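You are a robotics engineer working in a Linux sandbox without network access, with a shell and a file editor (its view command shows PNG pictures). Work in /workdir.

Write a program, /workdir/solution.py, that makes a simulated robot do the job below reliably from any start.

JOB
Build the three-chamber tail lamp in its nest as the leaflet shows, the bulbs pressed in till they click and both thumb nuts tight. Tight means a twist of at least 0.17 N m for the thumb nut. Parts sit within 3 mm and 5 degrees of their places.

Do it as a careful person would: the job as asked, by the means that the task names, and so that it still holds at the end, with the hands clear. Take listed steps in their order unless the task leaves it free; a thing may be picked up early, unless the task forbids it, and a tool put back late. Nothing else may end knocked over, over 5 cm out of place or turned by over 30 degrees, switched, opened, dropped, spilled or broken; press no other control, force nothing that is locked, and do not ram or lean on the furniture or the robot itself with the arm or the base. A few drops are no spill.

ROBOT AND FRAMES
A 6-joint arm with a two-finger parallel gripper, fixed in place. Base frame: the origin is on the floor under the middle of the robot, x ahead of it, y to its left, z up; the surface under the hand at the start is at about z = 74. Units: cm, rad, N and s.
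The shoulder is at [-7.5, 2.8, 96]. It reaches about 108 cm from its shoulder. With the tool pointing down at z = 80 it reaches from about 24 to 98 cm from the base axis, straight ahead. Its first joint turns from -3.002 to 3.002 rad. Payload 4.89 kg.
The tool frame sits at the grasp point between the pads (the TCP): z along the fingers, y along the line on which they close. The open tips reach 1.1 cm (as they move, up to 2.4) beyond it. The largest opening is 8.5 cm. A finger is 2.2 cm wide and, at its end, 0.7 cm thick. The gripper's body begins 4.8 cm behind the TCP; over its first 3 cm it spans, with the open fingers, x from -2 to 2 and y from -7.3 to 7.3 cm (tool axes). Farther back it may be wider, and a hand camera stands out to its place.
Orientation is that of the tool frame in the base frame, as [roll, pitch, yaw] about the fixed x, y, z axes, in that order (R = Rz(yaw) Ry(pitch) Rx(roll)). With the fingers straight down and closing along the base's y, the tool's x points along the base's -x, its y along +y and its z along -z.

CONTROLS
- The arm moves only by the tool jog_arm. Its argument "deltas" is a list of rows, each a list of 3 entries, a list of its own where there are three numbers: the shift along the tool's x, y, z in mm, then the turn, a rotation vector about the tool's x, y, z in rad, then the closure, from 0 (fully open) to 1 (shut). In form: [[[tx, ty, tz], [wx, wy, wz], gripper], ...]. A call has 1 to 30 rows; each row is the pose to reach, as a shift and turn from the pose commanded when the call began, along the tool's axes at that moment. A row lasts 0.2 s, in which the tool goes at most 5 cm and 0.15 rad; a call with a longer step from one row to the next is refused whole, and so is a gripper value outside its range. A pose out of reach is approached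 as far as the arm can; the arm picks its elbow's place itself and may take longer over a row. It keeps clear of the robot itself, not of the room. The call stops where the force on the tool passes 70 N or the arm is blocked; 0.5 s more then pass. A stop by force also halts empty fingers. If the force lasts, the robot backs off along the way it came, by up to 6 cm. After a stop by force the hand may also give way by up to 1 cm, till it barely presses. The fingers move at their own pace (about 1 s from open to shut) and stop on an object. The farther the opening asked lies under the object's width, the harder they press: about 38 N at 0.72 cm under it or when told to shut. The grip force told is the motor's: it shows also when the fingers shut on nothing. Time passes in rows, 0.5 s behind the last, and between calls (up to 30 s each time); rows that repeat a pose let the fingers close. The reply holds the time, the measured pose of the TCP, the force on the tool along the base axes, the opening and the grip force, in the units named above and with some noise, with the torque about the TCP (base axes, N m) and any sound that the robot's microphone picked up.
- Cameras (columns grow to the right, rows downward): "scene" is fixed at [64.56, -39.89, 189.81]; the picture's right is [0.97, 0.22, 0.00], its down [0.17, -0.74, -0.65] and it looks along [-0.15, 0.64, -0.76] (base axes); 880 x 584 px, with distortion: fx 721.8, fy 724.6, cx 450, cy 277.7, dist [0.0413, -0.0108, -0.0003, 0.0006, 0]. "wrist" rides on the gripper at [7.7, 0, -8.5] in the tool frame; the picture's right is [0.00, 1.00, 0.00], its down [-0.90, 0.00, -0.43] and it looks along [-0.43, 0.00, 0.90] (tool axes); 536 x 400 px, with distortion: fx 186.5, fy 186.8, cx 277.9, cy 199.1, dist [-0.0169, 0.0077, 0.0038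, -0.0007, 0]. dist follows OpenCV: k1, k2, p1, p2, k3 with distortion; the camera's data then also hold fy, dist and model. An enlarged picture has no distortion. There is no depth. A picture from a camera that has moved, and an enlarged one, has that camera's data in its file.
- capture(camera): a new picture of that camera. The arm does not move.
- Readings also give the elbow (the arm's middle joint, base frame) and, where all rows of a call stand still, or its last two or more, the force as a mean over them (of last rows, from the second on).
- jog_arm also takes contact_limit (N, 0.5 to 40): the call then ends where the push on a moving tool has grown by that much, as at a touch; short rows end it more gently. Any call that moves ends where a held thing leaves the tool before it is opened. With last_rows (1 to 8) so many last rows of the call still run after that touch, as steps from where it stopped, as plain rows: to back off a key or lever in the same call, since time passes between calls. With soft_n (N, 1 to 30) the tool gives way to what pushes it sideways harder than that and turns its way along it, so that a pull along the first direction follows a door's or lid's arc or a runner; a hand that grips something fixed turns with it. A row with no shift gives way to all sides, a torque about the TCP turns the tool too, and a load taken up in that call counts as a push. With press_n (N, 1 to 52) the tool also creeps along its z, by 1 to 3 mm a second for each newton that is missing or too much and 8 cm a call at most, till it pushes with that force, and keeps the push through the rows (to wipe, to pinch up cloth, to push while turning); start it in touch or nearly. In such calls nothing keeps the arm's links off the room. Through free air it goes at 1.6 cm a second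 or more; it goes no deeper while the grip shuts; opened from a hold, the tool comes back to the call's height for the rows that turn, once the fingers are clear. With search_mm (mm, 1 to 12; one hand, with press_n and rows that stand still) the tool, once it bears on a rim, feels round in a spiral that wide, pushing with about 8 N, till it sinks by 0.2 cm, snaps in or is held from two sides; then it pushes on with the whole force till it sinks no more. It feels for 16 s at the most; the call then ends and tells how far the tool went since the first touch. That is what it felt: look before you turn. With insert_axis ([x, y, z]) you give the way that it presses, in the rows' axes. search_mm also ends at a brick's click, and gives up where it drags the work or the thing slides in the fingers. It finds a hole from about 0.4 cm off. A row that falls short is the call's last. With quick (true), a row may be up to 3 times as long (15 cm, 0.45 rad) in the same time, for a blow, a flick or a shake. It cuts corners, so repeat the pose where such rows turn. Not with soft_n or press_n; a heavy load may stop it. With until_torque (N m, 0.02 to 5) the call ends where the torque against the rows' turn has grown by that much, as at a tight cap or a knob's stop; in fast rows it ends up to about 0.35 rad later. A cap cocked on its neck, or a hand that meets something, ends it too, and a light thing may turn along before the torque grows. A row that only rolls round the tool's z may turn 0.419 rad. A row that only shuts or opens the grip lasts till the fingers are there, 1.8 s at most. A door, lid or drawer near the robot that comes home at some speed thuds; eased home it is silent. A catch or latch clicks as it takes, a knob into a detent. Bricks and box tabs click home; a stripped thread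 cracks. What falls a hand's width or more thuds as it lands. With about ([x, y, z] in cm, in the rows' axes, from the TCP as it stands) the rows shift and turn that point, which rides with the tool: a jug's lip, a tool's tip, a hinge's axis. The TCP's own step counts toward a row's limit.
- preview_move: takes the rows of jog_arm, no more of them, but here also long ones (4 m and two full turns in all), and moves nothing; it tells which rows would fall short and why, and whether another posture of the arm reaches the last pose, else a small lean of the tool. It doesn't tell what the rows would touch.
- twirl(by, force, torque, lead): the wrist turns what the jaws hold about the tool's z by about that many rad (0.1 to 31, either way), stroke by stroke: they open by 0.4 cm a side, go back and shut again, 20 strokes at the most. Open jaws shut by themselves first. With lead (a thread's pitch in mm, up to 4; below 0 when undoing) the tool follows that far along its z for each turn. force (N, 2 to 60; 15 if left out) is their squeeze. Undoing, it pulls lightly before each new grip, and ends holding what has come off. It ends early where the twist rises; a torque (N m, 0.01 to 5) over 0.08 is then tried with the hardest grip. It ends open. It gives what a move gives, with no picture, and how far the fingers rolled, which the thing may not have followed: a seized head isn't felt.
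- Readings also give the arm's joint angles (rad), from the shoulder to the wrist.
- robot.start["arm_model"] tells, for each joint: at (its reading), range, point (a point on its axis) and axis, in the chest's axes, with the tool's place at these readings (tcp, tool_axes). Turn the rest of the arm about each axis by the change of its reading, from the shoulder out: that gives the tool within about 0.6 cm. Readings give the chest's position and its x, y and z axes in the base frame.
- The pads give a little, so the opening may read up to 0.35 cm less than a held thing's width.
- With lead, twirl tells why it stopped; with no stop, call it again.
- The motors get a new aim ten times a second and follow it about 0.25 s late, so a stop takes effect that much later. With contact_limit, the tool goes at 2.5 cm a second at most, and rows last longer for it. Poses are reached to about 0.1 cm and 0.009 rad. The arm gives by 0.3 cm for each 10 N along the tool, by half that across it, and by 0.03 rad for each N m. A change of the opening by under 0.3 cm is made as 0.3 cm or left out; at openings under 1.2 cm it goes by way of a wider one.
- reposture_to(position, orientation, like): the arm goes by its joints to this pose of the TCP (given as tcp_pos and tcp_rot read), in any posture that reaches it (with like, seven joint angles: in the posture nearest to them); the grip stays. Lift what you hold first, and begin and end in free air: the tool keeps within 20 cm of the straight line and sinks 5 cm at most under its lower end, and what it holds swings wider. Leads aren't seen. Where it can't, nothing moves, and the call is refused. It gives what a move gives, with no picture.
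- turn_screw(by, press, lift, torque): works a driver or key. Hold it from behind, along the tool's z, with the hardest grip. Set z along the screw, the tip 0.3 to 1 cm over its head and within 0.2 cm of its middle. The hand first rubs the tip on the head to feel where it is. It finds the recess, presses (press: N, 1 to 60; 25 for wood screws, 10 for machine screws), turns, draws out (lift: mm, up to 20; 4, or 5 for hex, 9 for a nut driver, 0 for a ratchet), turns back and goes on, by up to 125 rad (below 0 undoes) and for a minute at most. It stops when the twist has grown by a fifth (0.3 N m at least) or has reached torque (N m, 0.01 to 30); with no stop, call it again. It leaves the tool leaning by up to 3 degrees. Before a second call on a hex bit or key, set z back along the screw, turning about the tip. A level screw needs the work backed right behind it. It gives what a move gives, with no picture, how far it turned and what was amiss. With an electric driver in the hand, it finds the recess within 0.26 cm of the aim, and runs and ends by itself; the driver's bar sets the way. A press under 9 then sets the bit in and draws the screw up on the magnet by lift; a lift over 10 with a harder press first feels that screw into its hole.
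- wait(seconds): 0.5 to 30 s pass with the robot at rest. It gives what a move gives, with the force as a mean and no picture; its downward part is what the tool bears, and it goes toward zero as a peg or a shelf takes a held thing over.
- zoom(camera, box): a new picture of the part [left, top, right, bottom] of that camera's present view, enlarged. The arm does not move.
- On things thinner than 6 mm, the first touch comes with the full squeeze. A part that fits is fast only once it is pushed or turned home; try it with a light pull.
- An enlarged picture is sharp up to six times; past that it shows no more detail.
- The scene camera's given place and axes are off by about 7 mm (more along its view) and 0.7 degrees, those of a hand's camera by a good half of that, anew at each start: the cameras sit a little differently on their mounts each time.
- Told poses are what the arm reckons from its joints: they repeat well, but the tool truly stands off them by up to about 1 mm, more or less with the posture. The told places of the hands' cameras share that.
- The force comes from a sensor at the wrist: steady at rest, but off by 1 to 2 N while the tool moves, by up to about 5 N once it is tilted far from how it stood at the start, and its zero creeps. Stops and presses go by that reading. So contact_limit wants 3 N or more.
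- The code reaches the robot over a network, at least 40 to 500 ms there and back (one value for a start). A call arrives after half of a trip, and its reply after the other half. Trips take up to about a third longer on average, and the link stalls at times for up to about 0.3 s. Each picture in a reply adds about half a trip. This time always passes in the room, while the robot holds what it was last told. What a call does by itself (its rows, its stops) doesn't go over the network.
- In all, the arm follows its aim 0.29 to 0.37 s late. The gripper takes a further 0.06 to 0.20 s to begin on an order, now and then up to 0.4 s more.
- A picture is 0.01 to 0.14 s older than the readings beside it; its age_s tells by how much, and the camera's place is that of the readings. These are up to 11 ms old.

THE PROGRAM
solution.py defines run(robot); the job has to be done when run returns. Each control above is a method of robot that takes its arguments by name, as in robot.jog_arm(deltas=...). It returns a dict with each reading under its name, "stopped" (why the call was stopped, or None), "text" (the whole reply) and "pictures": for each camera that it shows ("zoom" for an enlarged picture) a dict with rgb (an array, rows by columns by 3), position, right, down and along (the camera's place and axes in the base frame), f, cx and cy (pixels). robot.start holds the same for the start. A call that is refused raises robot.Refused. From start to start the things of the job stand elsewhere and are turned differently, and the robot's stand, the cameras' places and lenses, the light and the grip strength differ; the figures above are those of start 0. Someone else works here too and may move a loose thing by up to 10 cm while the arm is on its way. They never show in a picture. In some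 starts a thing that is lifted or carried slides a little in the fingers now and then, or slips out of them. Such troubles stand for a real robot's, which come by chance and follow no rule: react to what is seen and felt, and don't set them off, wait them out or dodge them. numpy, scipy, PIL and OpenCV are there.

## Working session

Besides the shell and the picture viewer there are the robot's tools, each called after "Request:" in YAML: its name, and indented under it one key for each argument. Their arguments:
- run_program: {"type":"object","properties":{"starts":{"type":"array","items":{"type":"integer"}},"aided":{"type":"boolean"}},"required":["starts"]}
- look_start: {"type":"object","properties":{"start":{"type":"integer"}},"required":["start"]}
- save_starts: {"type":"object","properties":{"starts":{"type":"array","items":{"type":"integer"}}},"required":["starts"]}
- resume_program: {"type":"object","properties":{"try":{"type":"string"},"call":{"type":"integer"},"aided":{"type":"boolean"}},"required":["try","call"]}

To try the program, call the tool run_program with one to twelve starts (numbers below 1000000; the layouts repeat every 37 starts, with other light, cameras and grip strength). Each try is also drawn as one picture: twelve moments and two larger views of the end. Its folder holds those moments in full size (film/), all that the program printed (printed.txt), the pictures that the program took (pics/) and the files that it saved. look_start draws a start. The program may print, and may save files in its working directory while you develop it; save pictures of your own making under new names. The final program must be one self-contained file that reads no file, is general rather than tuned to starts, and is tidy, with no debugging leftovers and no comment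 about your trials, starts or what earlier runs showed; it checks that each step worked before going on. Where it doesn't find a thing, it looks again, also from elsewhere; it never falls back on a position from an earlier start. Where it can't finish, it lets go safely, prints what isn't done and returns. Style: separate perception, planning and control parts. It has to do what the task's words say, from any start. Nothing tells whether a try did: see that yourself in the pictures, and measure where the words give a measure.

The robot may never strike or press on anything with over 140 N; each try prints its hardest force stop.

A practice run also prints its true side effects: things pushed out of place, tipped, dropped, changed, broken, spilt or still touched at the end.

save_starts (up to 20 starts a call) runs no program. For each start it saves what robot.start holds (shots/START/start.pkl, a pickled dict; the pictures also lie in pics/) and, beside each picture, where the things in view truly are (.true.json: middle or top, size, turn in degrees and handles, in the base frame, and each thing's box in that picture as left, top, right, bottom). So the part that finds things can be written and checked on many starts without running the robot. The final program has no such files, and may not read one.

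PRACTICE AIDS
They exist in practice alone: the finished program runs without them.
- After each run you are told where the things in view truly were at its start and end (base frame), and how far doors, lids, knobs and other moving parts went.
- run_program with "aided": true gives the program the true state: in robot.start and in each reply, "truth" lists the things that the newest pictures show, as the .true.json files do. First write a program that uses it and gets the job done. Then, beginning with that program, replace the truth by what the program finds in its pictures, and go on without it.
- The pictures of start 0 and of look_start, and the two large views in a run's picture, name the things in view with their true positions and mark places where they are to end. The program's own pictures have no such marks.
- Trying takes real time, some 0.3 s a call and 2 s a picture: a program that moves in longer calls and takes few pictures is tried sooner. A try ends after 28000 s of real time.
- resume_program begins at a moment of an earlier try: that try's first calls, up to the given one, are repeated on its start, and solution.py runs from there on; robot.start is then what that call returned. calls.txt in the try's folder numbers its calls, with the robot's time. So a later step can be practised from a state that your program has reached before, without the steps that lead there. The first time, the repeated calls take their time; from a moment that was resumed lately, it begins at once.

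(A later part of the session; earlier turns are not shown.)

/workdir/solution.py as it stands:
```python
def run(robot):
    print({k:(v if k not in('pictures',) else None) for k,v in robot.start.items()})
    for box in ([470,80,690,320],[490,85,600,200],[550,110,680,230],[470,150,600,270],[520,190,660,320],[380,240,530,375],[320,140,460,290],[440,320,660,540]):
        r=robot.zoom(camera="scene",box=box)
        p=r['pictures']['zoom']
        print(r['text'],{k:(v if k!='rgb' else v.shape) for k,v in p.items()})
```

View /workdir/dev/leaflet.png

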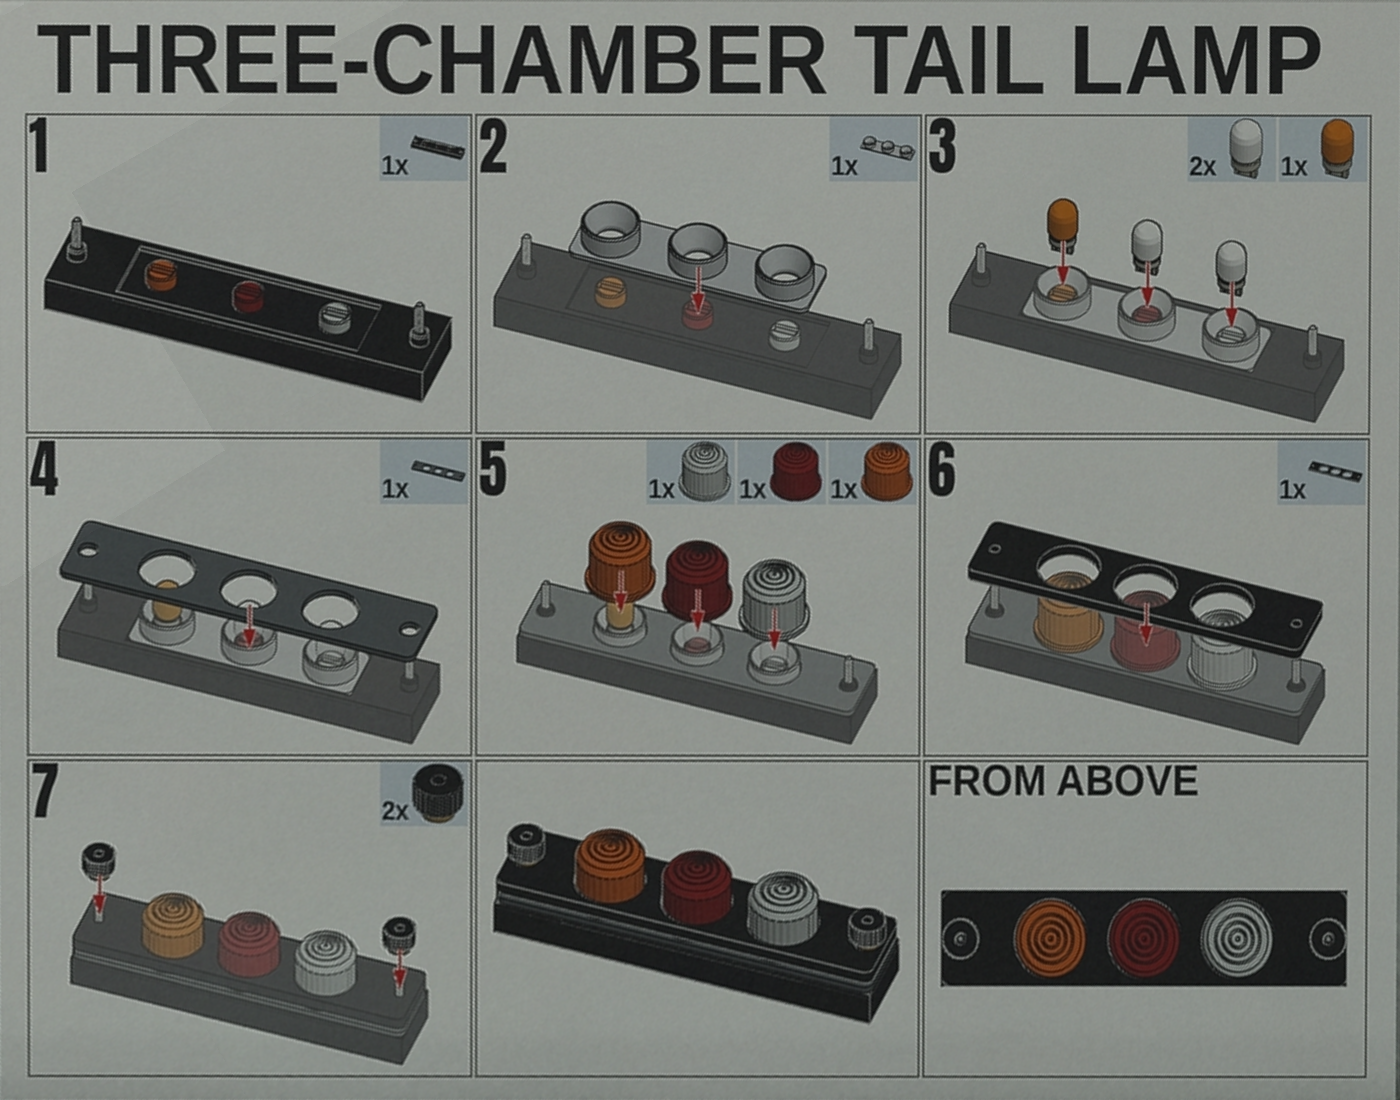

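View /workdir/dev/starts0.png

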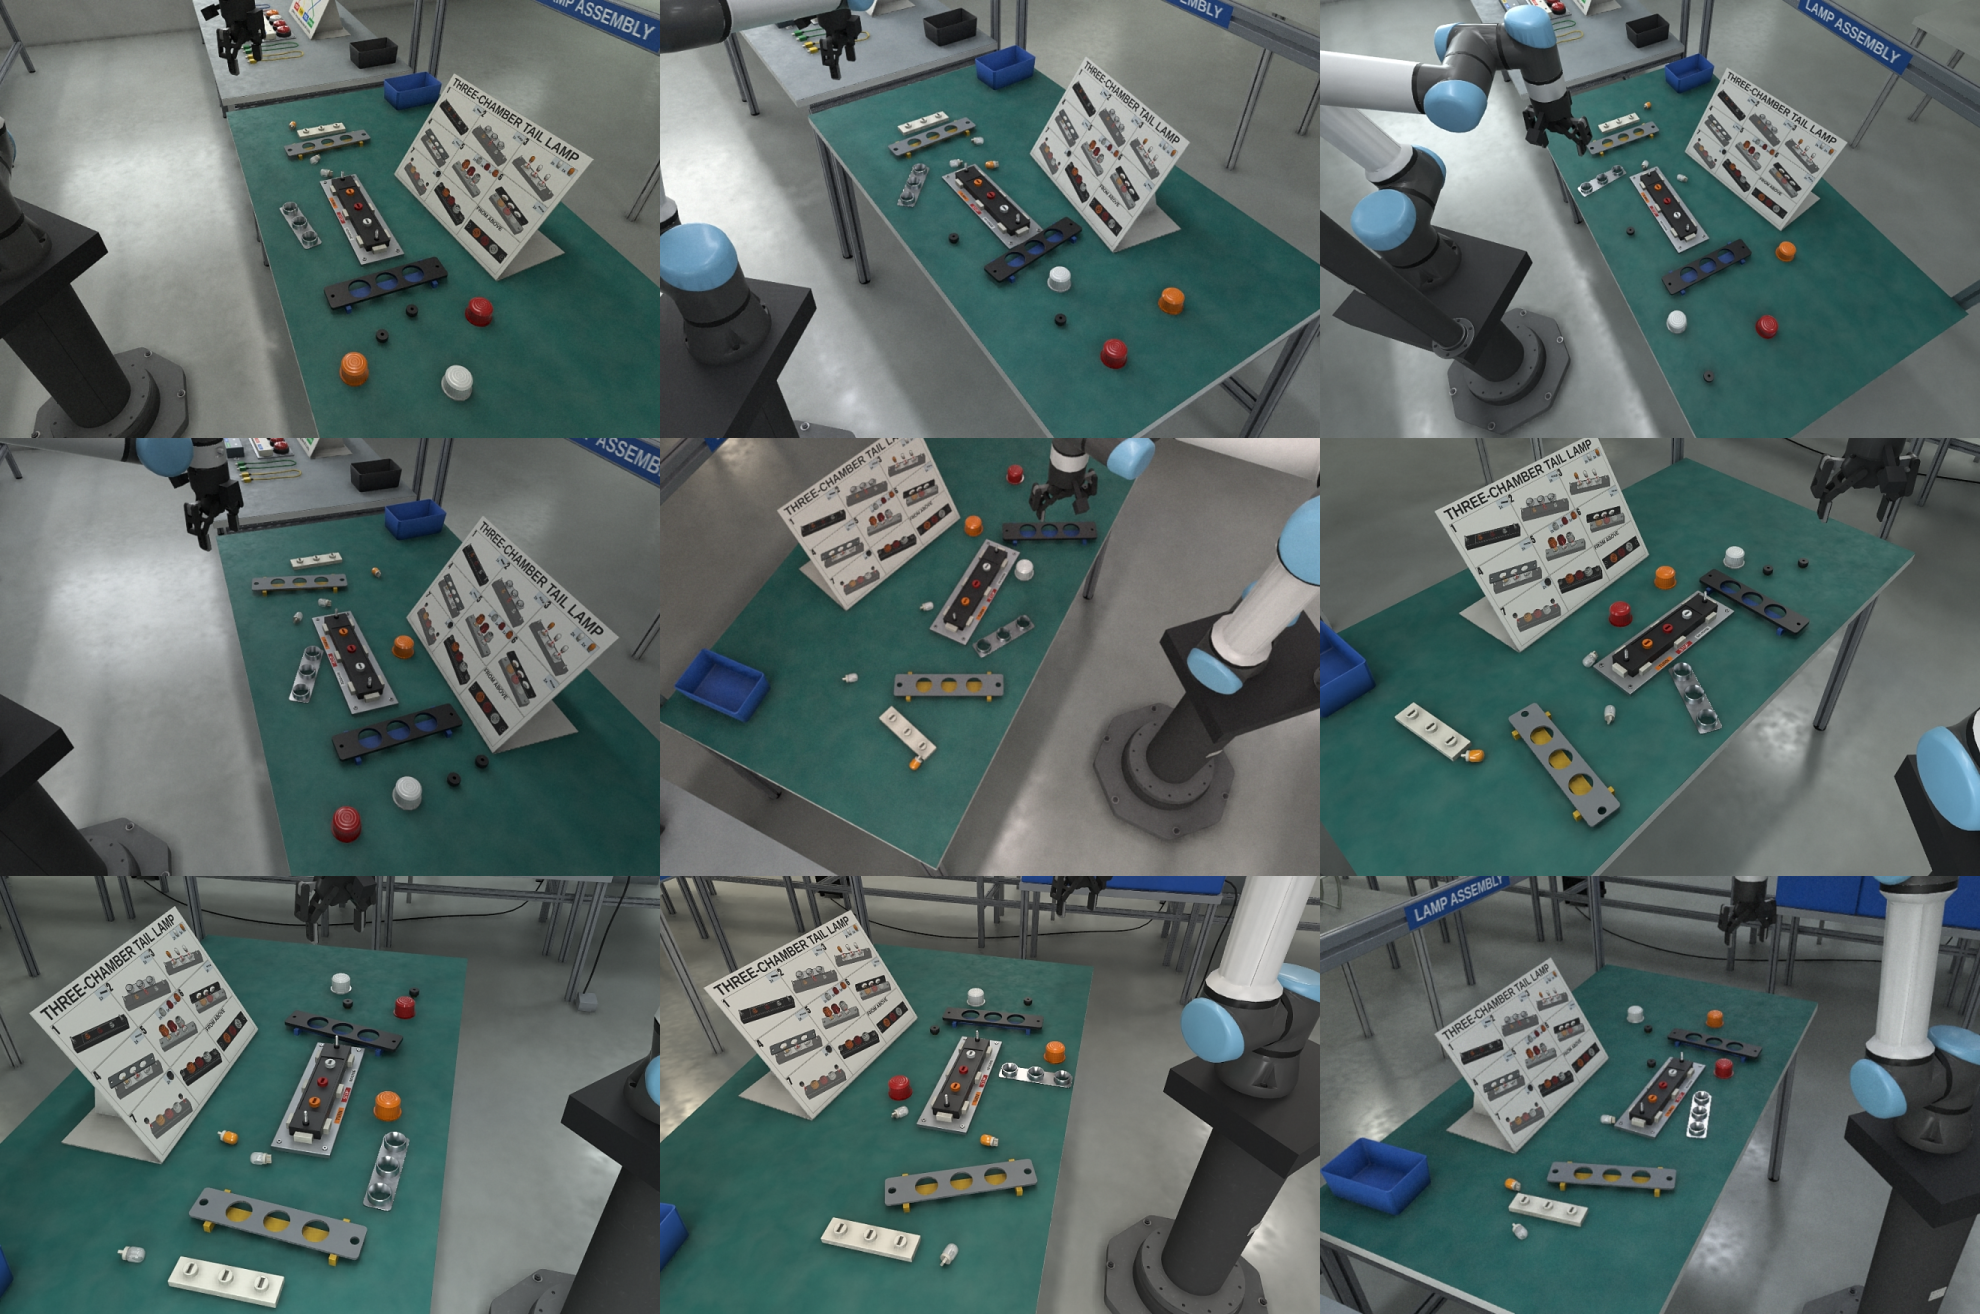

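View /workdir/dev/starts1.png

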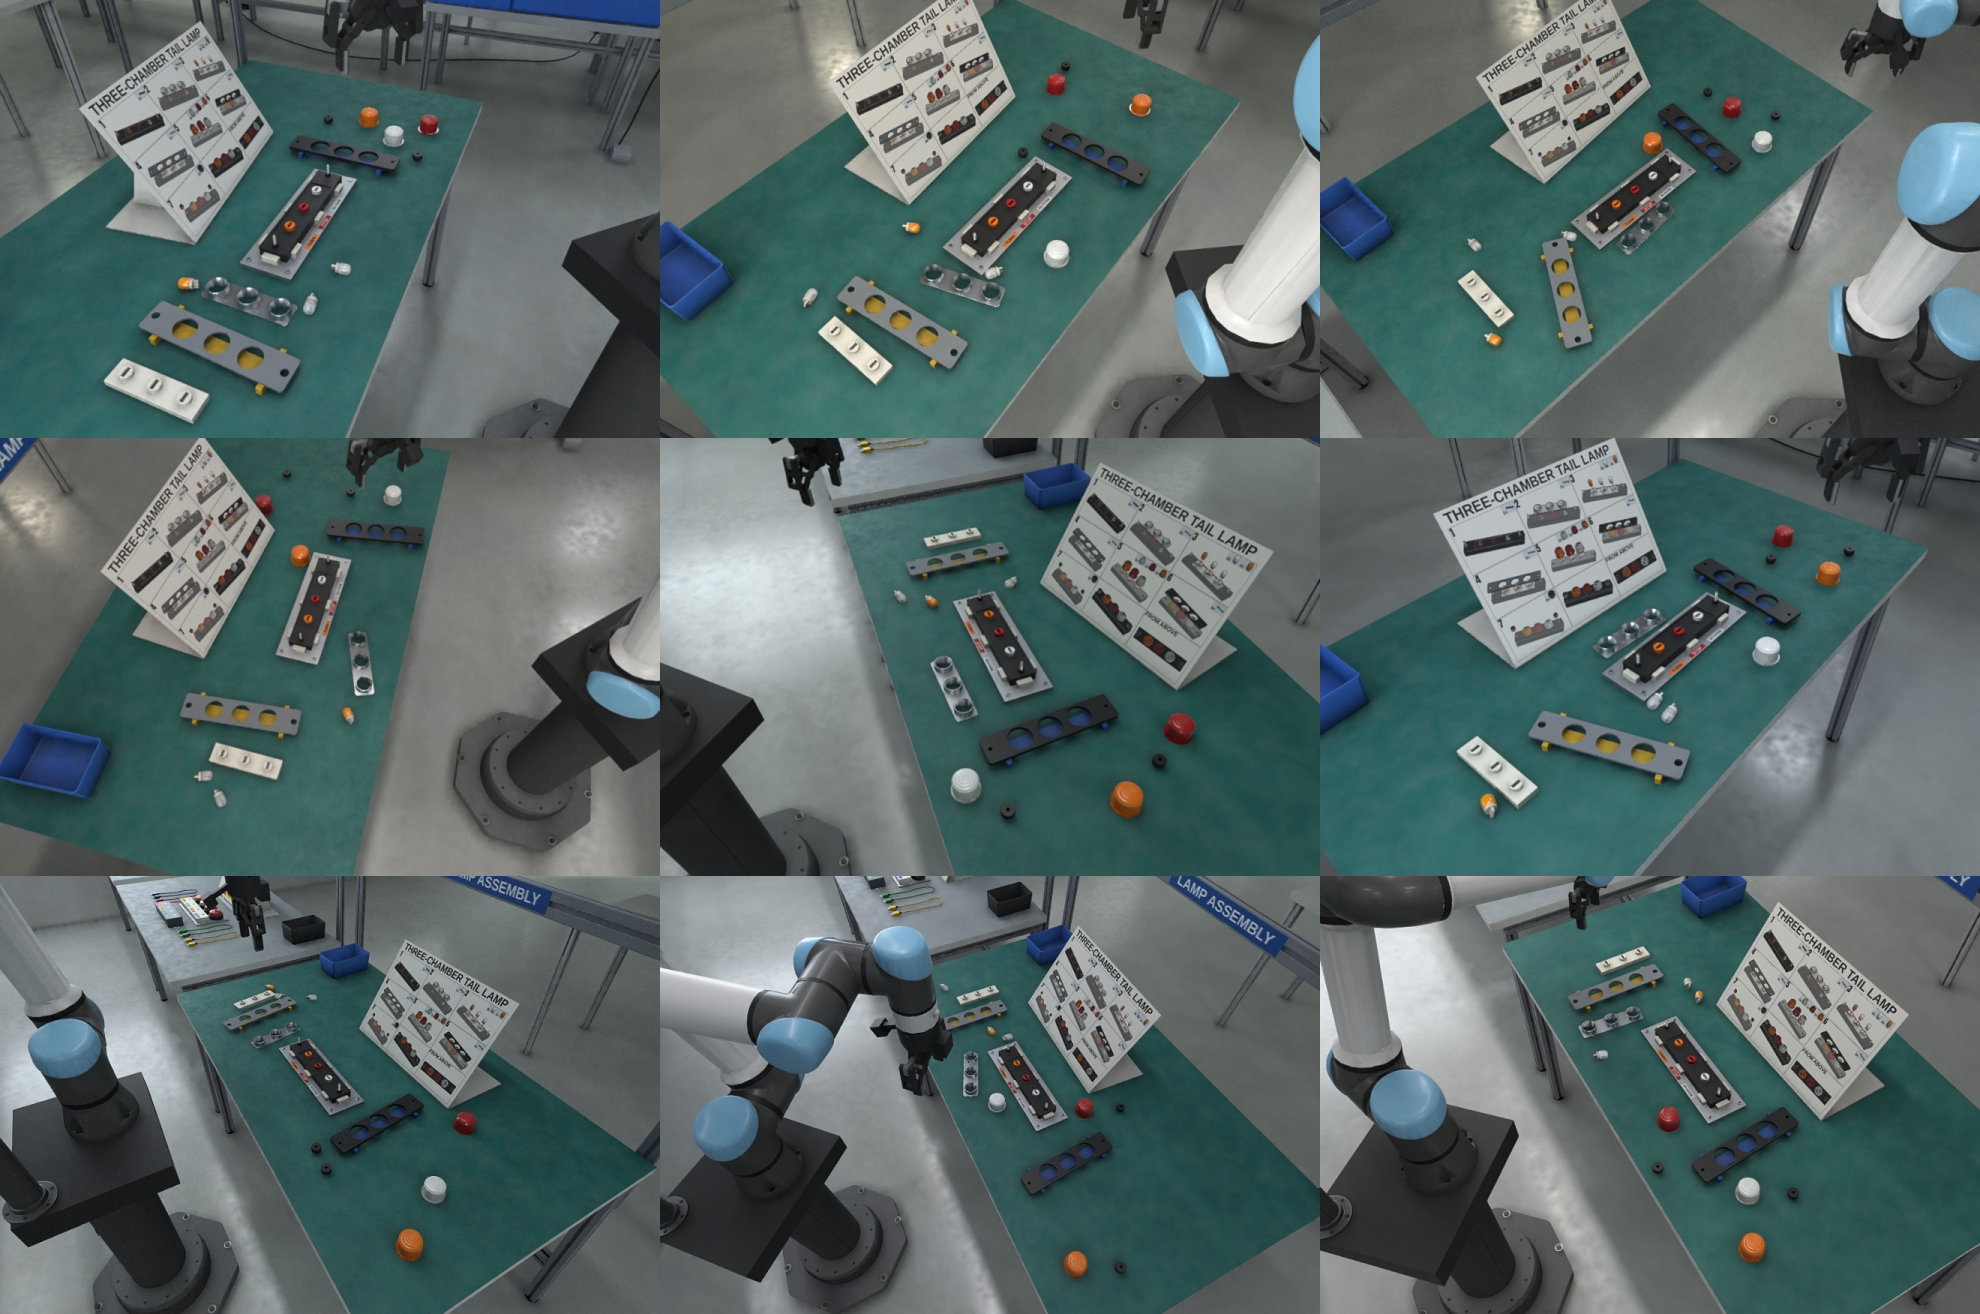

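```bash
cd /workdir
cat > dev/m2.py <<'E'
import pickle, numpy as np, json
for s in range(20):
    st=pickle.load(open(f'shots/{s}/start.pkl','rb'))
    a=st['arm_model']
    print(s,st['chest position'],a['point'][0],np.round(a['at'],2), st['pictures']['wrist'].keys() if s==0 else '')
    t=json.load(open(f'shots/{s}/pics/000_scene.true.json'))['things']
    j=np.array(st['chest position'])+a['point'][0]
    print('    ',[(x['name'].split()[-1][:4],int(np.hypot(*(np.array(x['centre'])-j)[:2]))) for x in t])
E
python3 dev/m2.py; python3 -c "
import cv2,numpy,scipy;print(cv2.__version__,numpy.__version__,scipy.__version__)"; cat runs/002_start0/calls.txt
```

```text
0 [-0.0, 0.01, 96.01] [6.0, 0.0, 0.0] [1.37 0.25 0.   1.54 1.79 1.57 1.37] dict_keys(['position', 'right', 'down', 'along', 'f', 'cx', 'cy', 'fy', 'dist', 'model', 'age_s', 'rgb'])
     [('refl', 63), ('gask', 78), ('beze', 64), ('lens', 66), ('lens', 70), ('lens', 78), ('bulb', 77), ('bulb', 73), ('bulb', 94), ('nut', 92), ('nut', 82), ('rest', 78), ('rack', 84)]
1 [0.01, 0.01, 95.99] [6.0, 0.0, 0.0] [0.9  0.21 0.   1.54 1.76 1.57 0.9 ] 
     [('refl', 60), ('gask', 81), ('beze', 78), ('lens', 74), ('lens', 96), ('lens', 91), ('bulb', 80), ('bulb', 73), ('bulb', 74), ('nut', 83), ('nut', 77), ('rest', 81), ('rack', 85), ('hous', 74)]
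2 [0.01, -0.01, 96.01] [6.0, 0.0, 0.0] [1.31 0.24 0.   1.55 1.79 1.57 1.31] 
     [('refl', 58), ('gask', 78), ('beze', 64), ('lens', 87), ('lens', 73), ('lens', 66), ('bulb', 76), ('bulb', 83), ('bulb', 71), ('nut', 50), ('nut', 63), ('rest', 78), ('rack', 84)]
3 [0.01, -0.0, 96.0] [6.0, 0.0, 0.0] [-1.2  -0.26  0.    2.01  1.75  1.57 -1.2 ] 
     [('refl', 52), ('gask', 69), ('beze', 72), ('lens', 94), ('lens', 86), ('lens', 64), ('bulb', 88), ('bulb', 74), ('bulb', 67), ('nut', 74), ('nut', 52), ('hous', 65)]
4 [0.0, 0.01, 96.0] [6.0, 0.0, 0.0] [1.04 0.22 0.   1.7  1.91 1.57 1.04] 
     [('refl', 64), ('gask', 80), ('beze', 77), ('lens', 87), ('lens', 67), ('lens', 77), ('bulb', 100), ('bulb', 71), ('bulb', 80), ('nut', 92), ('nut', 86), ('rest', 80), ('hous', 75), ('rack', 92)]
5 [-0.01, -0.01, 95.99] [6.0, 0.0, 0.0] [ 0.49 -0.04  0.    1.88  1.84  1.57  0.49] 
     [('refl', 55), ('gask', 68), ('beze', 57), ('lens', 75), ('lens', 79), ('lens', 56), ('bulb', 79), ('bulb', 92), ('bulb', 76), ('nut', 68), ('nut', 63), ('hous', 65), ('rest', 57)]
6 [0.01, 0.01, 95.99] [6.0, 0.0, 0.0] [ 0.18 -0.19  0.    1.95  1.76  1.57  0.18] 
     [('refl', 52), ('gask', 69), ('beze', 60), ('lens', 78), ('lens', 76), ('lens', 75), ('bulb', 84), ('bulb', 74), ('bulb', 64), ('nut', 68), ('nut', 68), ('rest', 60), ('hous', 64)]
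7 [0.01, 0.0, 95.99] [6.0, 0.0, 0.0] [0.46 0.24 0.   1.6  1.84 1.57 0.46] 
     [('refl', 49), ('gask', 68), ('beze', 62), ('lens', 47), ('lens', 56), ('lens', 75), ('bulb', 75), ('bulb', 69), ('bulb', 89), ('nut', 60), ('nut', 68), ('hous', 59), ('rest', 62), ('leaf', 90)]
8 [-0.01, -0.0, 96.0] [6.0, 0.0, 0.0] [-0.08  0.03  0.    1.88  1.92  1.57 -0.08] 
     [('refl', 44), ('gask', 64), ('beze', 61), ('lens', 41), ('lens', 73), ('lens', 71), ('bulb', 56), ('bulb', 71), ('bulb', 73), ('nut', 58), ('nut', 72), ('rest', 61)]
9 [-0.0, 0.02, 96.01] [6.0, 0.0, 0.0] [0.07 0.16 0.   1.64 1.8  1.57 0.07] 
     [('refl', 49), ('gask', 67), ('beze', 60), ('lens', 70), ('lens', 50), ('lens', 88), ('bulb', 87), ('bulb', 69), ('bulb', 86), ('nut', 80), ('nut', 68), ('rest', 60), ('hous', 59)]
10 [0.0, -0.01, 95.99] [6.0, 0.0, 0.0] [0.69 0.05 0.   1.65 1.7  1.57 0.7 ] 
     [('refl', 71), ('gask', 76), ('beze', 67), ('lens', 73), ('lens', 61), ('lens', 63), ('bulb', 82), ('bulb', 61), ('bulb', 56), ('nut', 81), ('nut', 53), ('hous', 65), ('rest', 67)]
11 [-0.02, 0.0, 95.99] [6.0, 0.0, 0.0] [-1.51  0.04  0.    1.64  1.68  1.57 -1.51] 
     [('refl', 55), ('gask', 64), ('beze', 54), ('lens', 66), ('lens', 80), ('lens', 40), ('bulb', 70), ('bulb', 50), ('bulb', 82), ('nut', 64), ('nut', 86), ('rest', 54), ('hous', 54)]
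12 [0.01, 0.0, 95.99] [6.0, 0.0, 0.0] [-0.11 -0.02  0.    1.71  1.7   1.57 -0.12] 
     [('refl', 63), ('gask', 72), ('beze', 72), ('lens', 78), ('lens', 77), ('lens', 64), ('bulb', 84), ('bulb', 77), ('bulb', 96), ('nut', 71), ('nut', 85)]
13 [-0.01, -0.01, 96.02] [6.0, 0.0, 0.0] [0.37 0.2  0.   1.46 1.66 1.57 0.37] 
     [('refl', 56), ('gask', 83), ('beze', 66), ('lens', 79), ('lens', 97), ('lens', 72), ('bulb', 60), ('bulb', 92), ('bulb', 89), ('nut', 100), ('nut', 81), ('hous', 69), ('rest', 66)]
14 [-0.01, -0.01, 96.02] [6.0, 0.0, 0.0] [1.28 0.1  0.   1.86 1.96 1.57 1.28] 
     [('refl', 51), ('gask', 74), ('beze', 68), ('lens', 79), ('lens', 91), ('lens', 53), ('bulb', 59), ('bulb', 55), ('bulb', 78), ('nut', 86), ('nut', 61), ('rest', 74), ('rack', 81)]
15 [0.01, -0.02, 95.98] [6.0, 0.0, 0.0] [0.54 0.04 0.   1.69 1.73 1.57 0.54] 
     [('refl', 85), ('gask', 79), ('beze', 73), ('lens', 67), ('lens', 84), ('lens', 60), ('bulb', 95), ('bulb', 74), ('bulb', 70), ('nut', 73), ('nut', 78), ('rest', 73), ('hous', 76)]
16 [-0.01, 0.01, 96.0] [6.0, 0.0, 0.0] [-0.07 -0.14  0.    1.82  1.69  1.57 -0.07] 
     [('refl', 53), ('gask', 59), ('beze', 64), ('lens', 73), ('lens', 85), ('lens', 76), ('bulb', 75), ('bulb', 71), ('bulb', 77), ('nut', 52), ('nut', 49), ('hous', 53), ('rest', 59)]
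17 [-0.0, -0.01, 95.99] [6.0, 0.0, 0.0] [ 0.19 -0.23  0.    1.92  1.69  1.57  0.19] 
     [('refl', 57), ('gask', 72), ('beze', 72), ('lens', 75), ('lens', 82), ('lens', 58), ('bulb', 73), ('bulb', 75), ('bulb', 80), ('nut', 92), ('nut', 84)]
18 [0.01, -0.01, 95.99] [6.0, 0.0, 0.0] [1.12 0.25 0.   1.62 1.87 1.57 1.12] 
     [('refl', 54), ('gask', 64), ('beze', 63), ('lens', 64), ('lens', 48), ('lens', 63), ('bulb', 75), ('bulb', 77), ('bulb', 44), ('nut', 44), ('nut', 72), ('rest', 64), ('rack', 74), ('hous', 59)]
19 [-0.0, -0.0, 95.98] [6.0, 0.0, 0.0] [0.83 0.08 0.   1.62 1.7  1.57 0.83] 
     [('refl', 55), ('gask', 62), ('beze', 68), ('lens', 74), ('lens', 74), ('lens', 74), ('bulb', 86), ('bulb', 64), ('bulb', 85), ('nut', 85), ('nut', 91), ('rest', 62), ('hous', 65), ('rack', 76)]
4.12.0 2.3.5 1.16.1
1 0.2 s zoom
2 0.6 s zoom
3 1.1 s zoom
4 1.5 s zoom
5 1.9 s zoom
6 2.4 s zoom
7 2.9 s zoom
8 3.3 s zoom
```

```bash
cd /workdir; grep -o '"name": "[a-z ]*\(hous\|leaf\)[^}]*' shots/{1,3,7,16}/pics/000_scene.true.json; cat > dev/xbase.py <<'E'
import numpy as np, time, pickle
from scipy.spatial.transform import Rotation as Rot
def Rz(a): return Rot.from_euler('z',a).as_matrix()
def down(yaw):
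    # yaw: heading of the tool's -x (the way the camera looks)
    return Rz(yaw)@np.diag([-1.,1,-1])
class A:
    def __init__(s,robot):
        s.r=robot; s.last=robot.start; s.g=0.0; s.log=[]
    @property
    def p(s): return np.array(s.last['tcp_pos'],float)
    @property
    def R(s): return Rot.from_euler('xyz',s.last['tcp_rot']).as_matrix()
    def go(s,p,R=None,g=None,step=3.0,hold=1,**kw):
        p0,R0=s.p,s.R
        R=R0 if R is None else R
        if g is not None: s.g=g
        d=R0.T@(np.array(p)-p0); w=Rot.from_matrix(R0.T@R).as_rotvec()
        n=int(max(1,np.ceil(np.linalg.norm(d)/step),np.ceil(np.linalg.norm(w)/0.14)))
        rows=[[list(d*10*(i+1)/n),list(w*(i+1)/n),s.g] for i in range(n)]
        rows+=[rows[-1]]*hold
        t=time.time()
        s.last=s.r.jog_arm(deltas=rows[:30],**kw)
        print('go',np.round(p,2),'->',s.last['tcp_pos'],s.last['tcp_rot'],'Rerr',np.round(Rot.from_matrix(R.T@s.R).as_rotvec(),4),s.last['ft_force'],s.last['grip_width'],s.last['stopped'],list(s.last.get('pictures',{})),round(time.time()-t,2),s.last['time'])
        if len(rows)>30: return s.go(p,R,g,step,hold,**kw)
        return s.last
    def pic(s,cam,box=None,tag=''):
        t=time.time()
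        r=s.r.capture(camera=cam) if box is None else s.r.zoom(camera=cam,box=box)
        p=r['pictures'][cam if box is None else 'zoom']
        print('pic',tag,cam,box,p['rgb'].shape,p['f'],p['cx'],p['cy'],round(time.time()-t,2),[k for k in r if k!='pictures'] if tag=='k' else '')
        s.log.append(dict(tag=tag,cam=cam,box=box,pic=p,p=s.p,R=s.R,w=s.last['grip_width'],q=s.last['joint angles']))
        return p
    def save(s): pickle.dump(s.log,open('log.pkl','wb'))
E
cat dev/xbase.py > solution.py; cat >> solution.py <<'E'
def proj(c,X):
    d=np.array(X)-c['position']; z=d@c['along']
    return c['cx']+c['f']*(d@c['right'])/z, c['cy']+c['f']*(d@c['down'])/z
def run(robot):
    a=A(robot)
    T={t['name']:t for t in robot.start['truth']}
    h=[t for n,t in T.items() if 'hous' in n][0]
    c=np.array(h['centre']); yaw=np.radians(h['yaw'])
    while np.cos(yaw-np.arctan2(c[1],c[0]))<0.7: yaw+=np.pi/2
    print(h,yaw)
    f=np.array([np.cos(yaw),np.sin(yaw),0])
    a.go(c-12*f+[0,0,24],down(yaw))
    print(a.last['text'])
    a.pic('wrist',tag='k')
    a.go(c+[0,0,8],down(yaw))
    a.pic('wrist')
    w=a.pic('wrist',[134,100,402,300])
    sc=robot.start['pictures']['scene']
    u,v=proj(sc,a.p+[0,0,10])
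    a.pic('scene',[int(u-150),int(v-100),int(u+150),int(v+100)])
    a.go(a.p,g=0.75,hold=6)
    a.pic('wrist')
    a.pic('wrist',[211,200,345,300])
    a.go(a.p,g=1,hold=6)
    a.pic('wrist')
    a.go(a.p,down(yaw+np.pi/2),g=0.75)
    a.pic('scene',[int(u-150),int(v-100),int(u+150),int(v+100)])
    print(a.last['text'])
    print(robot.preview_move(deltas=[[[-500,0,0],[0,0,0],0],[[0,-500,0],[0,0,0],0],[[0,500,0],[0,0,0],0]]))
    a.save()
E
```

```text
shots/1/pics/000_scene.true.json:"name": "lamp housing", "centre": [62.9, 48.8, 77.5], "size": [26.0, 5.6, 4.9], "yaw": -45.0, "tilt": 0, "foot_top_z": [75.0, 79.9], "box": [442, 228, 520, 336]
shots/3/pics/000_scene.true.json:"name": "lamp housing", "centre": [45.3, -52.3, 77.5], "size": [26.0, 5.6, 4.9], "yaw": -135.0, "tilt": 0, "foot_top_z": [75.0, 79.9], "box": [427, 225, 503, 321]
shots/7/pics/000_scene.true.json:"name": "lamp housing", "centre": [45.2, 45.3, 77.5], "size": [26.0, 5.6, 4.9], "yaw": -45.0, "tilt": 0, "foot_top_z": [75.0, 79.9], "box": [385, 213, 468, 352]
shots/7/pics/000_scene.true.json:"name": "leaflet", "centre": [65.4, 67.7, 87.3], "size": [42.0, 19.3, 26.5], "yaw": -48.0, "tilt": 0, "foot_top_z": [74.0, 100.5], "box": [38, 39, 344, 385]
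shots/16/pics/000_scene.true.json:"name": "lamp housing", "centre": [59.0, -5.0, 77.5], "size": [26.0, 5.6, 4.9], "yaw": -90.0, "tilt": 0, "foot_top_z": [75.0, 79.9], "box": [386, 214, 467, 304]
```

Request:
run_program:
  starts: [7]
  aided: true

```text
start 7: the program ran to its end; ended at 16 s after 14 calls; force stops 0; side effects: none; picture: runs/003_start7/film.png
truly, at the start (base frame, cm): triple reflector middle [23.0, 46.4, 74.8], turned 132.0 degrees; lamp gasket middle [22.4, 66.8, 75.6], turned 40.0 degrees; lamp bezel middle [60.2, 31.3, 75.8], turned 33.0 degrees; orange lens middle [34.8, 37.8, 75.8], turned -147.0 degrees; red lens middle [60.9, 13.9, 75.8], turned 16.0 degrees; white lens middle [78.5, 20.1, 75.8], turned -36.0 degrees; orange wedge bulb middle [43.4, 65.5, 75.0], turned 134.0 degrees; clear wedge bulb middle [35.8, 62.9, 75.0], turned -32.0 degrees; clear wedge bulb middle [28.8, 86.2, 75.0], turned 149.0 degrees; thumb nut middle [66.1, 7.1, 74.8], turned 127.0 degrees; thumb nut middle [70.2, 23.5, 74.8], turned 126.0 degrees; lamp housing middle [45.2, 45.3, 77.5], turned -45.0 degrees; blue parts rest middle [60.2, 31.3, 74.7], turned -57.0 degrees; leaflet middle [65.4, 67.7, 87.3], turned -48.0 degrees
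truly, at the end (base frame, cm): triple reflector middle [23.0, 46.4, 74.8], turned 132.0 degrees; lamp gasket middle [22.4, 66.8, 75.6], turned 40.0 degrees; lamp bezel middle [60.2, 31.3, 75.8], turned 33.0 degrees; orange lens middle [34.8, 37.8, 75.8], turned -147.0 degrees; red lens middle [60.9, 13.9, 75.8], turned 16.0 degrees; white lens middle [78.5, 20.1, 75.8], turned -36.0 degrees; orange wedge bulb middle [43.4, 65.5, 75.0], turned 134.0 degrees; clear wedge bulb middle [35.8, 62.9, 75.0], turned -32.0 degrees; clear wedge bulb middle [28.8, 86.2, 75.0], turned 149.0 degrees; thumb nut middle [66.1, 7.1, 74.8], turned 127.0 degrees; thumb nut middle [70.2, 23.5, 74.8], turned 126.0 degrees; lamp housing middle [45.2, 45.3, 77.5], turned -45.0 degrees; blue parts rest middle [60.2, 31.3, 74.7], turned -57.0 degrees; leaflet middle [65.4, 67.7, 87.3], turned -48.0 degrees; yellow parts rest middle [22.4, 66.8, 74.7], turned -50.0 degrees; bulb rack middle [18.0, 76.7, 75.0], turned -45.0 degrees
fall short: row 2, 3 (row 2: joint 3 at its end (1 is at the shoulder); short by 30.7 cm and 0.0 rad; no clear posture reaches the last pose from here)', 'would fall short': 'row 2, 3 (row 2: joint 3 at its end (1 is at the shoulder); short by 30.7 cm and 0.0 rad; no clear posture reaches the last pose from here)', 'truth': [{'name': 'triple reflector', 'centre': [23.0, 46.4, 74.8], 'size': [16.4, 4.4, 1.6], 'yaw': 132.0, 'tilt': 0, 'foot_top_z': [74.0, 75.6]}, {'name': 'lamp gasket', 'centre': [22.4, 66.8, 75.6], 'size': [26.0, 5.6, 0.4], 'yaw': 40.0, 'tilt': 0, 'foot_top_z': [75.4, 75.8]}, {'name': 'lamp bezel', 'centre': [60.2, 31.3, 75.8], 'size': [26.0, 5.6, 0.8], 'yaw': 33.0, 'tilt': 0, 'foot_top_z': [75.4, 76.2]}, {'name': 'orange lens', 'centre': [34.8, 37.8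, 75.8], 'size': [5.1, 5.0, 3.6], 'yaw': -147.0, 'tilt': 0, 'foot_top_z': [74.0, 77.6]}, {'name': 'red lens', 'centre': [60.9, 13.9, 75.8], 'size': [5.1, 5.0, 3.6], 'yaw': 16.0, 'tilt': 0, 'foot_top_z': [74.0, 77.6]}, {'name': 'white lens', 'centre': [78.5, 20.1, 75.8], 'size': [5.1, 5.0, 3.6], 'yaw': -36.0, 'tilt': 0, 'foot_top_z': [74.0, 77.6]}, {'name': 'orange wedge bulb', 'centre': [43.4, 65.5, 75.0], 'size': [2.0, 2.0, 3.5], 'yaw': 134.0, 'tilt': 94, 'foot_top_z': [73.6, 76.4]}, {'name': 'clear wedge bulb', 'centre': [35.8, 62.9, 75.0], 'size': [2.0, 2.0, 3.5], 'yaw': -32.0, 'tilt': 94, 'foot_top_z': [73.6, 76.4]}, {'name': 'clear wedge bulb', 'centre': [28.8, 86.2, 75.0], 'size': [2.0, 2.0, 3.5], 'yaw': 149.0, 'tilt': 94, 'foot_top_z': [73.6, 76.4]}, {'name': 'thumb nut', 'centre': [66.1, 7.1, 74.8], 'size': [2.4, 2.4, 1.7], 'yaw': 127.0, 'tilt': 0, 'foot_top_z': [74.0, 75.7]}, {'name': 'thumb nut', 'centre': [70.2, 23.5, 74.8], 'size': [2.4, 2.4, 1.7], 'yaw': 126.0, 'tilt': 0, 'foot_top_z': [74.0, 75.7]}, {'name': 'lamp housing', 'centre': [45.2, 45.3, 77.5], 'size': [26.0, 5.6, 4.9], 'yaw': -45.0, 'tilt': 0, 'foot_top_z': [75.0, 79.9]}, {'name': 'blue parts rest', 'centre': [60.2, 31.3, 74.7], 'size': [7.2, 20.2, 1.4], 'yaw': -57.0, 'tilt': 0, 'foot_top_z': [74.0, 75.4]}, {'name': 'leaflet', 'centre': [65.4, 67.7, 87.3], 'size': [42.0, 19.3, 26.5], 'yaw': -48.0, 'tilt': 0, 'foot_top_z': [74.0, 100.5]}, {'name': 'yellow parts rest', 'centre': [22.4, 66.8, 74.7], 'size': [7.2, 20.2, 1.4], 'yaw': -50.0, 'tilt': 0, 'foot_top_z': [74.0, 75.4]}, {'name': 'bulb rack', 'centre': [18.0, 76.7, 75.0], 'size': [4.0, 15.0, 2.0], 'yaw': -45.0, 'tilt': 0, 'foot_top_z': [74.0, 76.0]}], 'pictures': {}}
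```

```bash
cd /workdir; cut -c1-400 runs/003_start7/printed.txt; ls runs/003_start7 runs/003_start7/pics; cat runs/003_start7/calls.txt
```

```text
{'name': 'lamp housing', 'centre': [45.2, 45.3, 77.5], 'size': [26.0, 5.6, 4.9], 'yaw': -45.0, 'tilt': 0, 'foot_top_z': [75.0, 79.9]} 0.7853981633974483
go [ 36.71  36.81 101.5 ] -> [36.68, 36.79, 101.51] [3.14, 0.002, -2.356] Rerr [-0.0016 -0.002  -0.0002] [0.2, -0.3, -0.2] 8.52 None [] 0.88 2.1
time: 2.1
tcp_pos: [36.68, 36.79, 101.51]
tcp_rot: [3.14, 0.002, -2.356]
ft_force: [0.2, -0.3, -0.2]
ft_torque: [0.03, 0.05, 0.03]
grip_width: 8.52
gripper_force: 0.0
joint angles: [0.59, -0.026, 0.0, 1.93, 1.906, 1.567, -0.195]
elbow: [4.7, -0.01, 138.5]
joints allow a turn about the tool's z of: [3.142, -2.793]
chest position: [0.01, 0.0, 95.99]
chest axes: [[1.0, 0.0001, 0.0], [-0.0001, 1.0, 0.0], [0.0, 0.0, 1.0]]
pic k wrist None (400, 536, 3) 186.5 277.9 199.1 0.65 ['stopped', 'text', 'taken', 'truth']
go [45.2 45.3 85.5] -> [45.24, 45.25, 85.47] [3.138, 0.0, -2.358] Rerr [-0.0036 -0.      0.0018] [0.2, -0.4, 0.0] 8.52 None [] 1.08 4.8
pic  wrist None (400, 536, 3) 186.5 277.9 199.1 0.57 
pic  wrist [134, 100, 402, 300] (396, 536, 3) 366.0 287.1 197.8 0.48 
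pic  scene [282, 63, 582, 263] (580, 880, 3) 2219.0 492.3 622.8 1.14 
go [45.24 45.25 85.47] -> [45.24, 45.24, 85.48] [3.138, 0.002, -2.358] Rerr [ 0.    -0.002 -0.   ] [0.1, -0.5, -0.1] 2.12 None [] 1.06 8.6
pic  wrist None (400, 536, 3) 186.5 277.9 199.1 0.54 
pic  wrist [211, 200, 345, 300] (396, 536, 3) 739.1 267.3 -3.4 0.47 
go [45.24 45.24 85.48] -> [45.24, 45.24, 85.48] [3.138, 0.002, -2.358] Rerr [0. 0. 0.] [0.2, -0.4, -0.2] 0.0 None [] 1.12 11.6
pic  wrist None (400, 536, 3) 186.5 277.9 199.1 0.88 
go [45.24 45.24 85.48] -> [45.21, 45.29, 85.46] [3.141, -0.003, -0.784] Rerr [-0.0006  0.003  -0.0014] [0.0, -0.3, -0.2] 2.08 None [] 1.29 15.3
pic  scene [282, 63, 582, 263] (580, 880, 3) 2219.0 492.3 622.8 0.83 
time: 15.3
tcp_pos: [45.21, 45.29, 85.46]
tcp_rot: [3.141, -0.003, -0.784]
ft_force: [0.0, -0.3, -0.2]
ft_torque: [0.06, 0.01, 0.0]
grip_width: 2.08
gripper_force: 0.0
joint angles: [0.634, 0.44, 0.0, 1.817, 2.257, 1.574, -1.724]
elbow: [20.1, 11.28, 134.49]
joints allow a turn about the tool's z of: [4.712, -1.222]
chest position: [0.01, 0.0, 95.99]
chest axes: [[1.0, 0.0, 0.0], [0.0, 1.0, 0.0], [0.0, 0.0, 1.0]]
{'stopped': None, 'text': 'would fall short: row 2, 3 (row 2: joint 3 at its end (1 is at the shoulder); short by 30.7 cm and 0.0 rad; no clear posture reaches the last pose from here)', 'would fall short': 'row 2, 3 (row 2: joint 3 at its end (1 is at the shoulder); short by 30.7 cm and 0.0 rad; no clear posture reaches the last pose from here)', 'truth': [{'name': 'triple reflector', 'centre': [
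runs/003_start7:
calls.txt
film
film.png
log.pkl
pics
printed.txt
solution.py

runs/003_start7/pics:
000_scene.json
000_scene.png
000_wrist.json
000_wrist.png
002_wrist.json
002_wrist.png
004_wrist.json
004_wrist.png
005_zoom.json
005_zoom.png
007_zoom.json
007_zoom.png
009_wrist.json
009_wrist.png
010_zoom.json
010_zoom.png
013_wrist.json
013_wrist.png
015_zoom.json
015_zoom.png
1 2.1 s jog_arm
2 2.3 s capture
3 4.8 s jog_arm
4 5.0 s capture
5 5.2 s zoom
6 5.5 s zoom
7 8.6 s jog_arm
8 8.7 s capture
9 9.0 s zoom
10 11.6 s jog_arm
11 11.9 s capture
12 15.3 s jog_arm
13 15.5 s zoom
14 15.8 s preview_move
```

```bash
cd /workdir; cat > dev/mont.py <<'E'
import sys, cv2, numpy as np
# mont.py out cols height files...
out,cols,h=sys.argv[1],int(sys.argv[2]),int(sys.argv[3])
ims=[cv2.imread(f) for f in sys.argv[4:]]
ims=[cv2.resize(i,(int(i.shape[1]*h/i.shape[0]),h),interpolation=cv2.INTER_AREA if i.shape[0]>h else cv2.INTER_CUBIC) for i in ims]
for i,f in zip(ims,sys.argv[4:]): cv2.putText(i,f.split('/')[-1][:-4],(3,12),0,0.45,(0,255,255),1)
w=max(i.shape[1] for i in ims)
ims=[np.pad(i,((0,0),(0,w-i.shape[1]),(0,0))) for i in ims]
while len(ims)%cols: ims.append(ims[0]*0)
cv2.imwrite(out,np.vstack([np.hstack(ims[i:i+cols]) for i in range(0,len(ims),cols)]))
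E
P=runs/003_start7/pics; python3 dev/mont.py dev/v.png 3 400 $P/002_wrist.png $P/004_wrist.png $P/005_zoom.png $P/009_wrist.png $P/010_zoom.png $P/013_wrist.png;  python3 dev/mont.py dev/v2.png 2 580 $P/007_zoom.png $P/015_zoom.png
```

```text
(no output)
```

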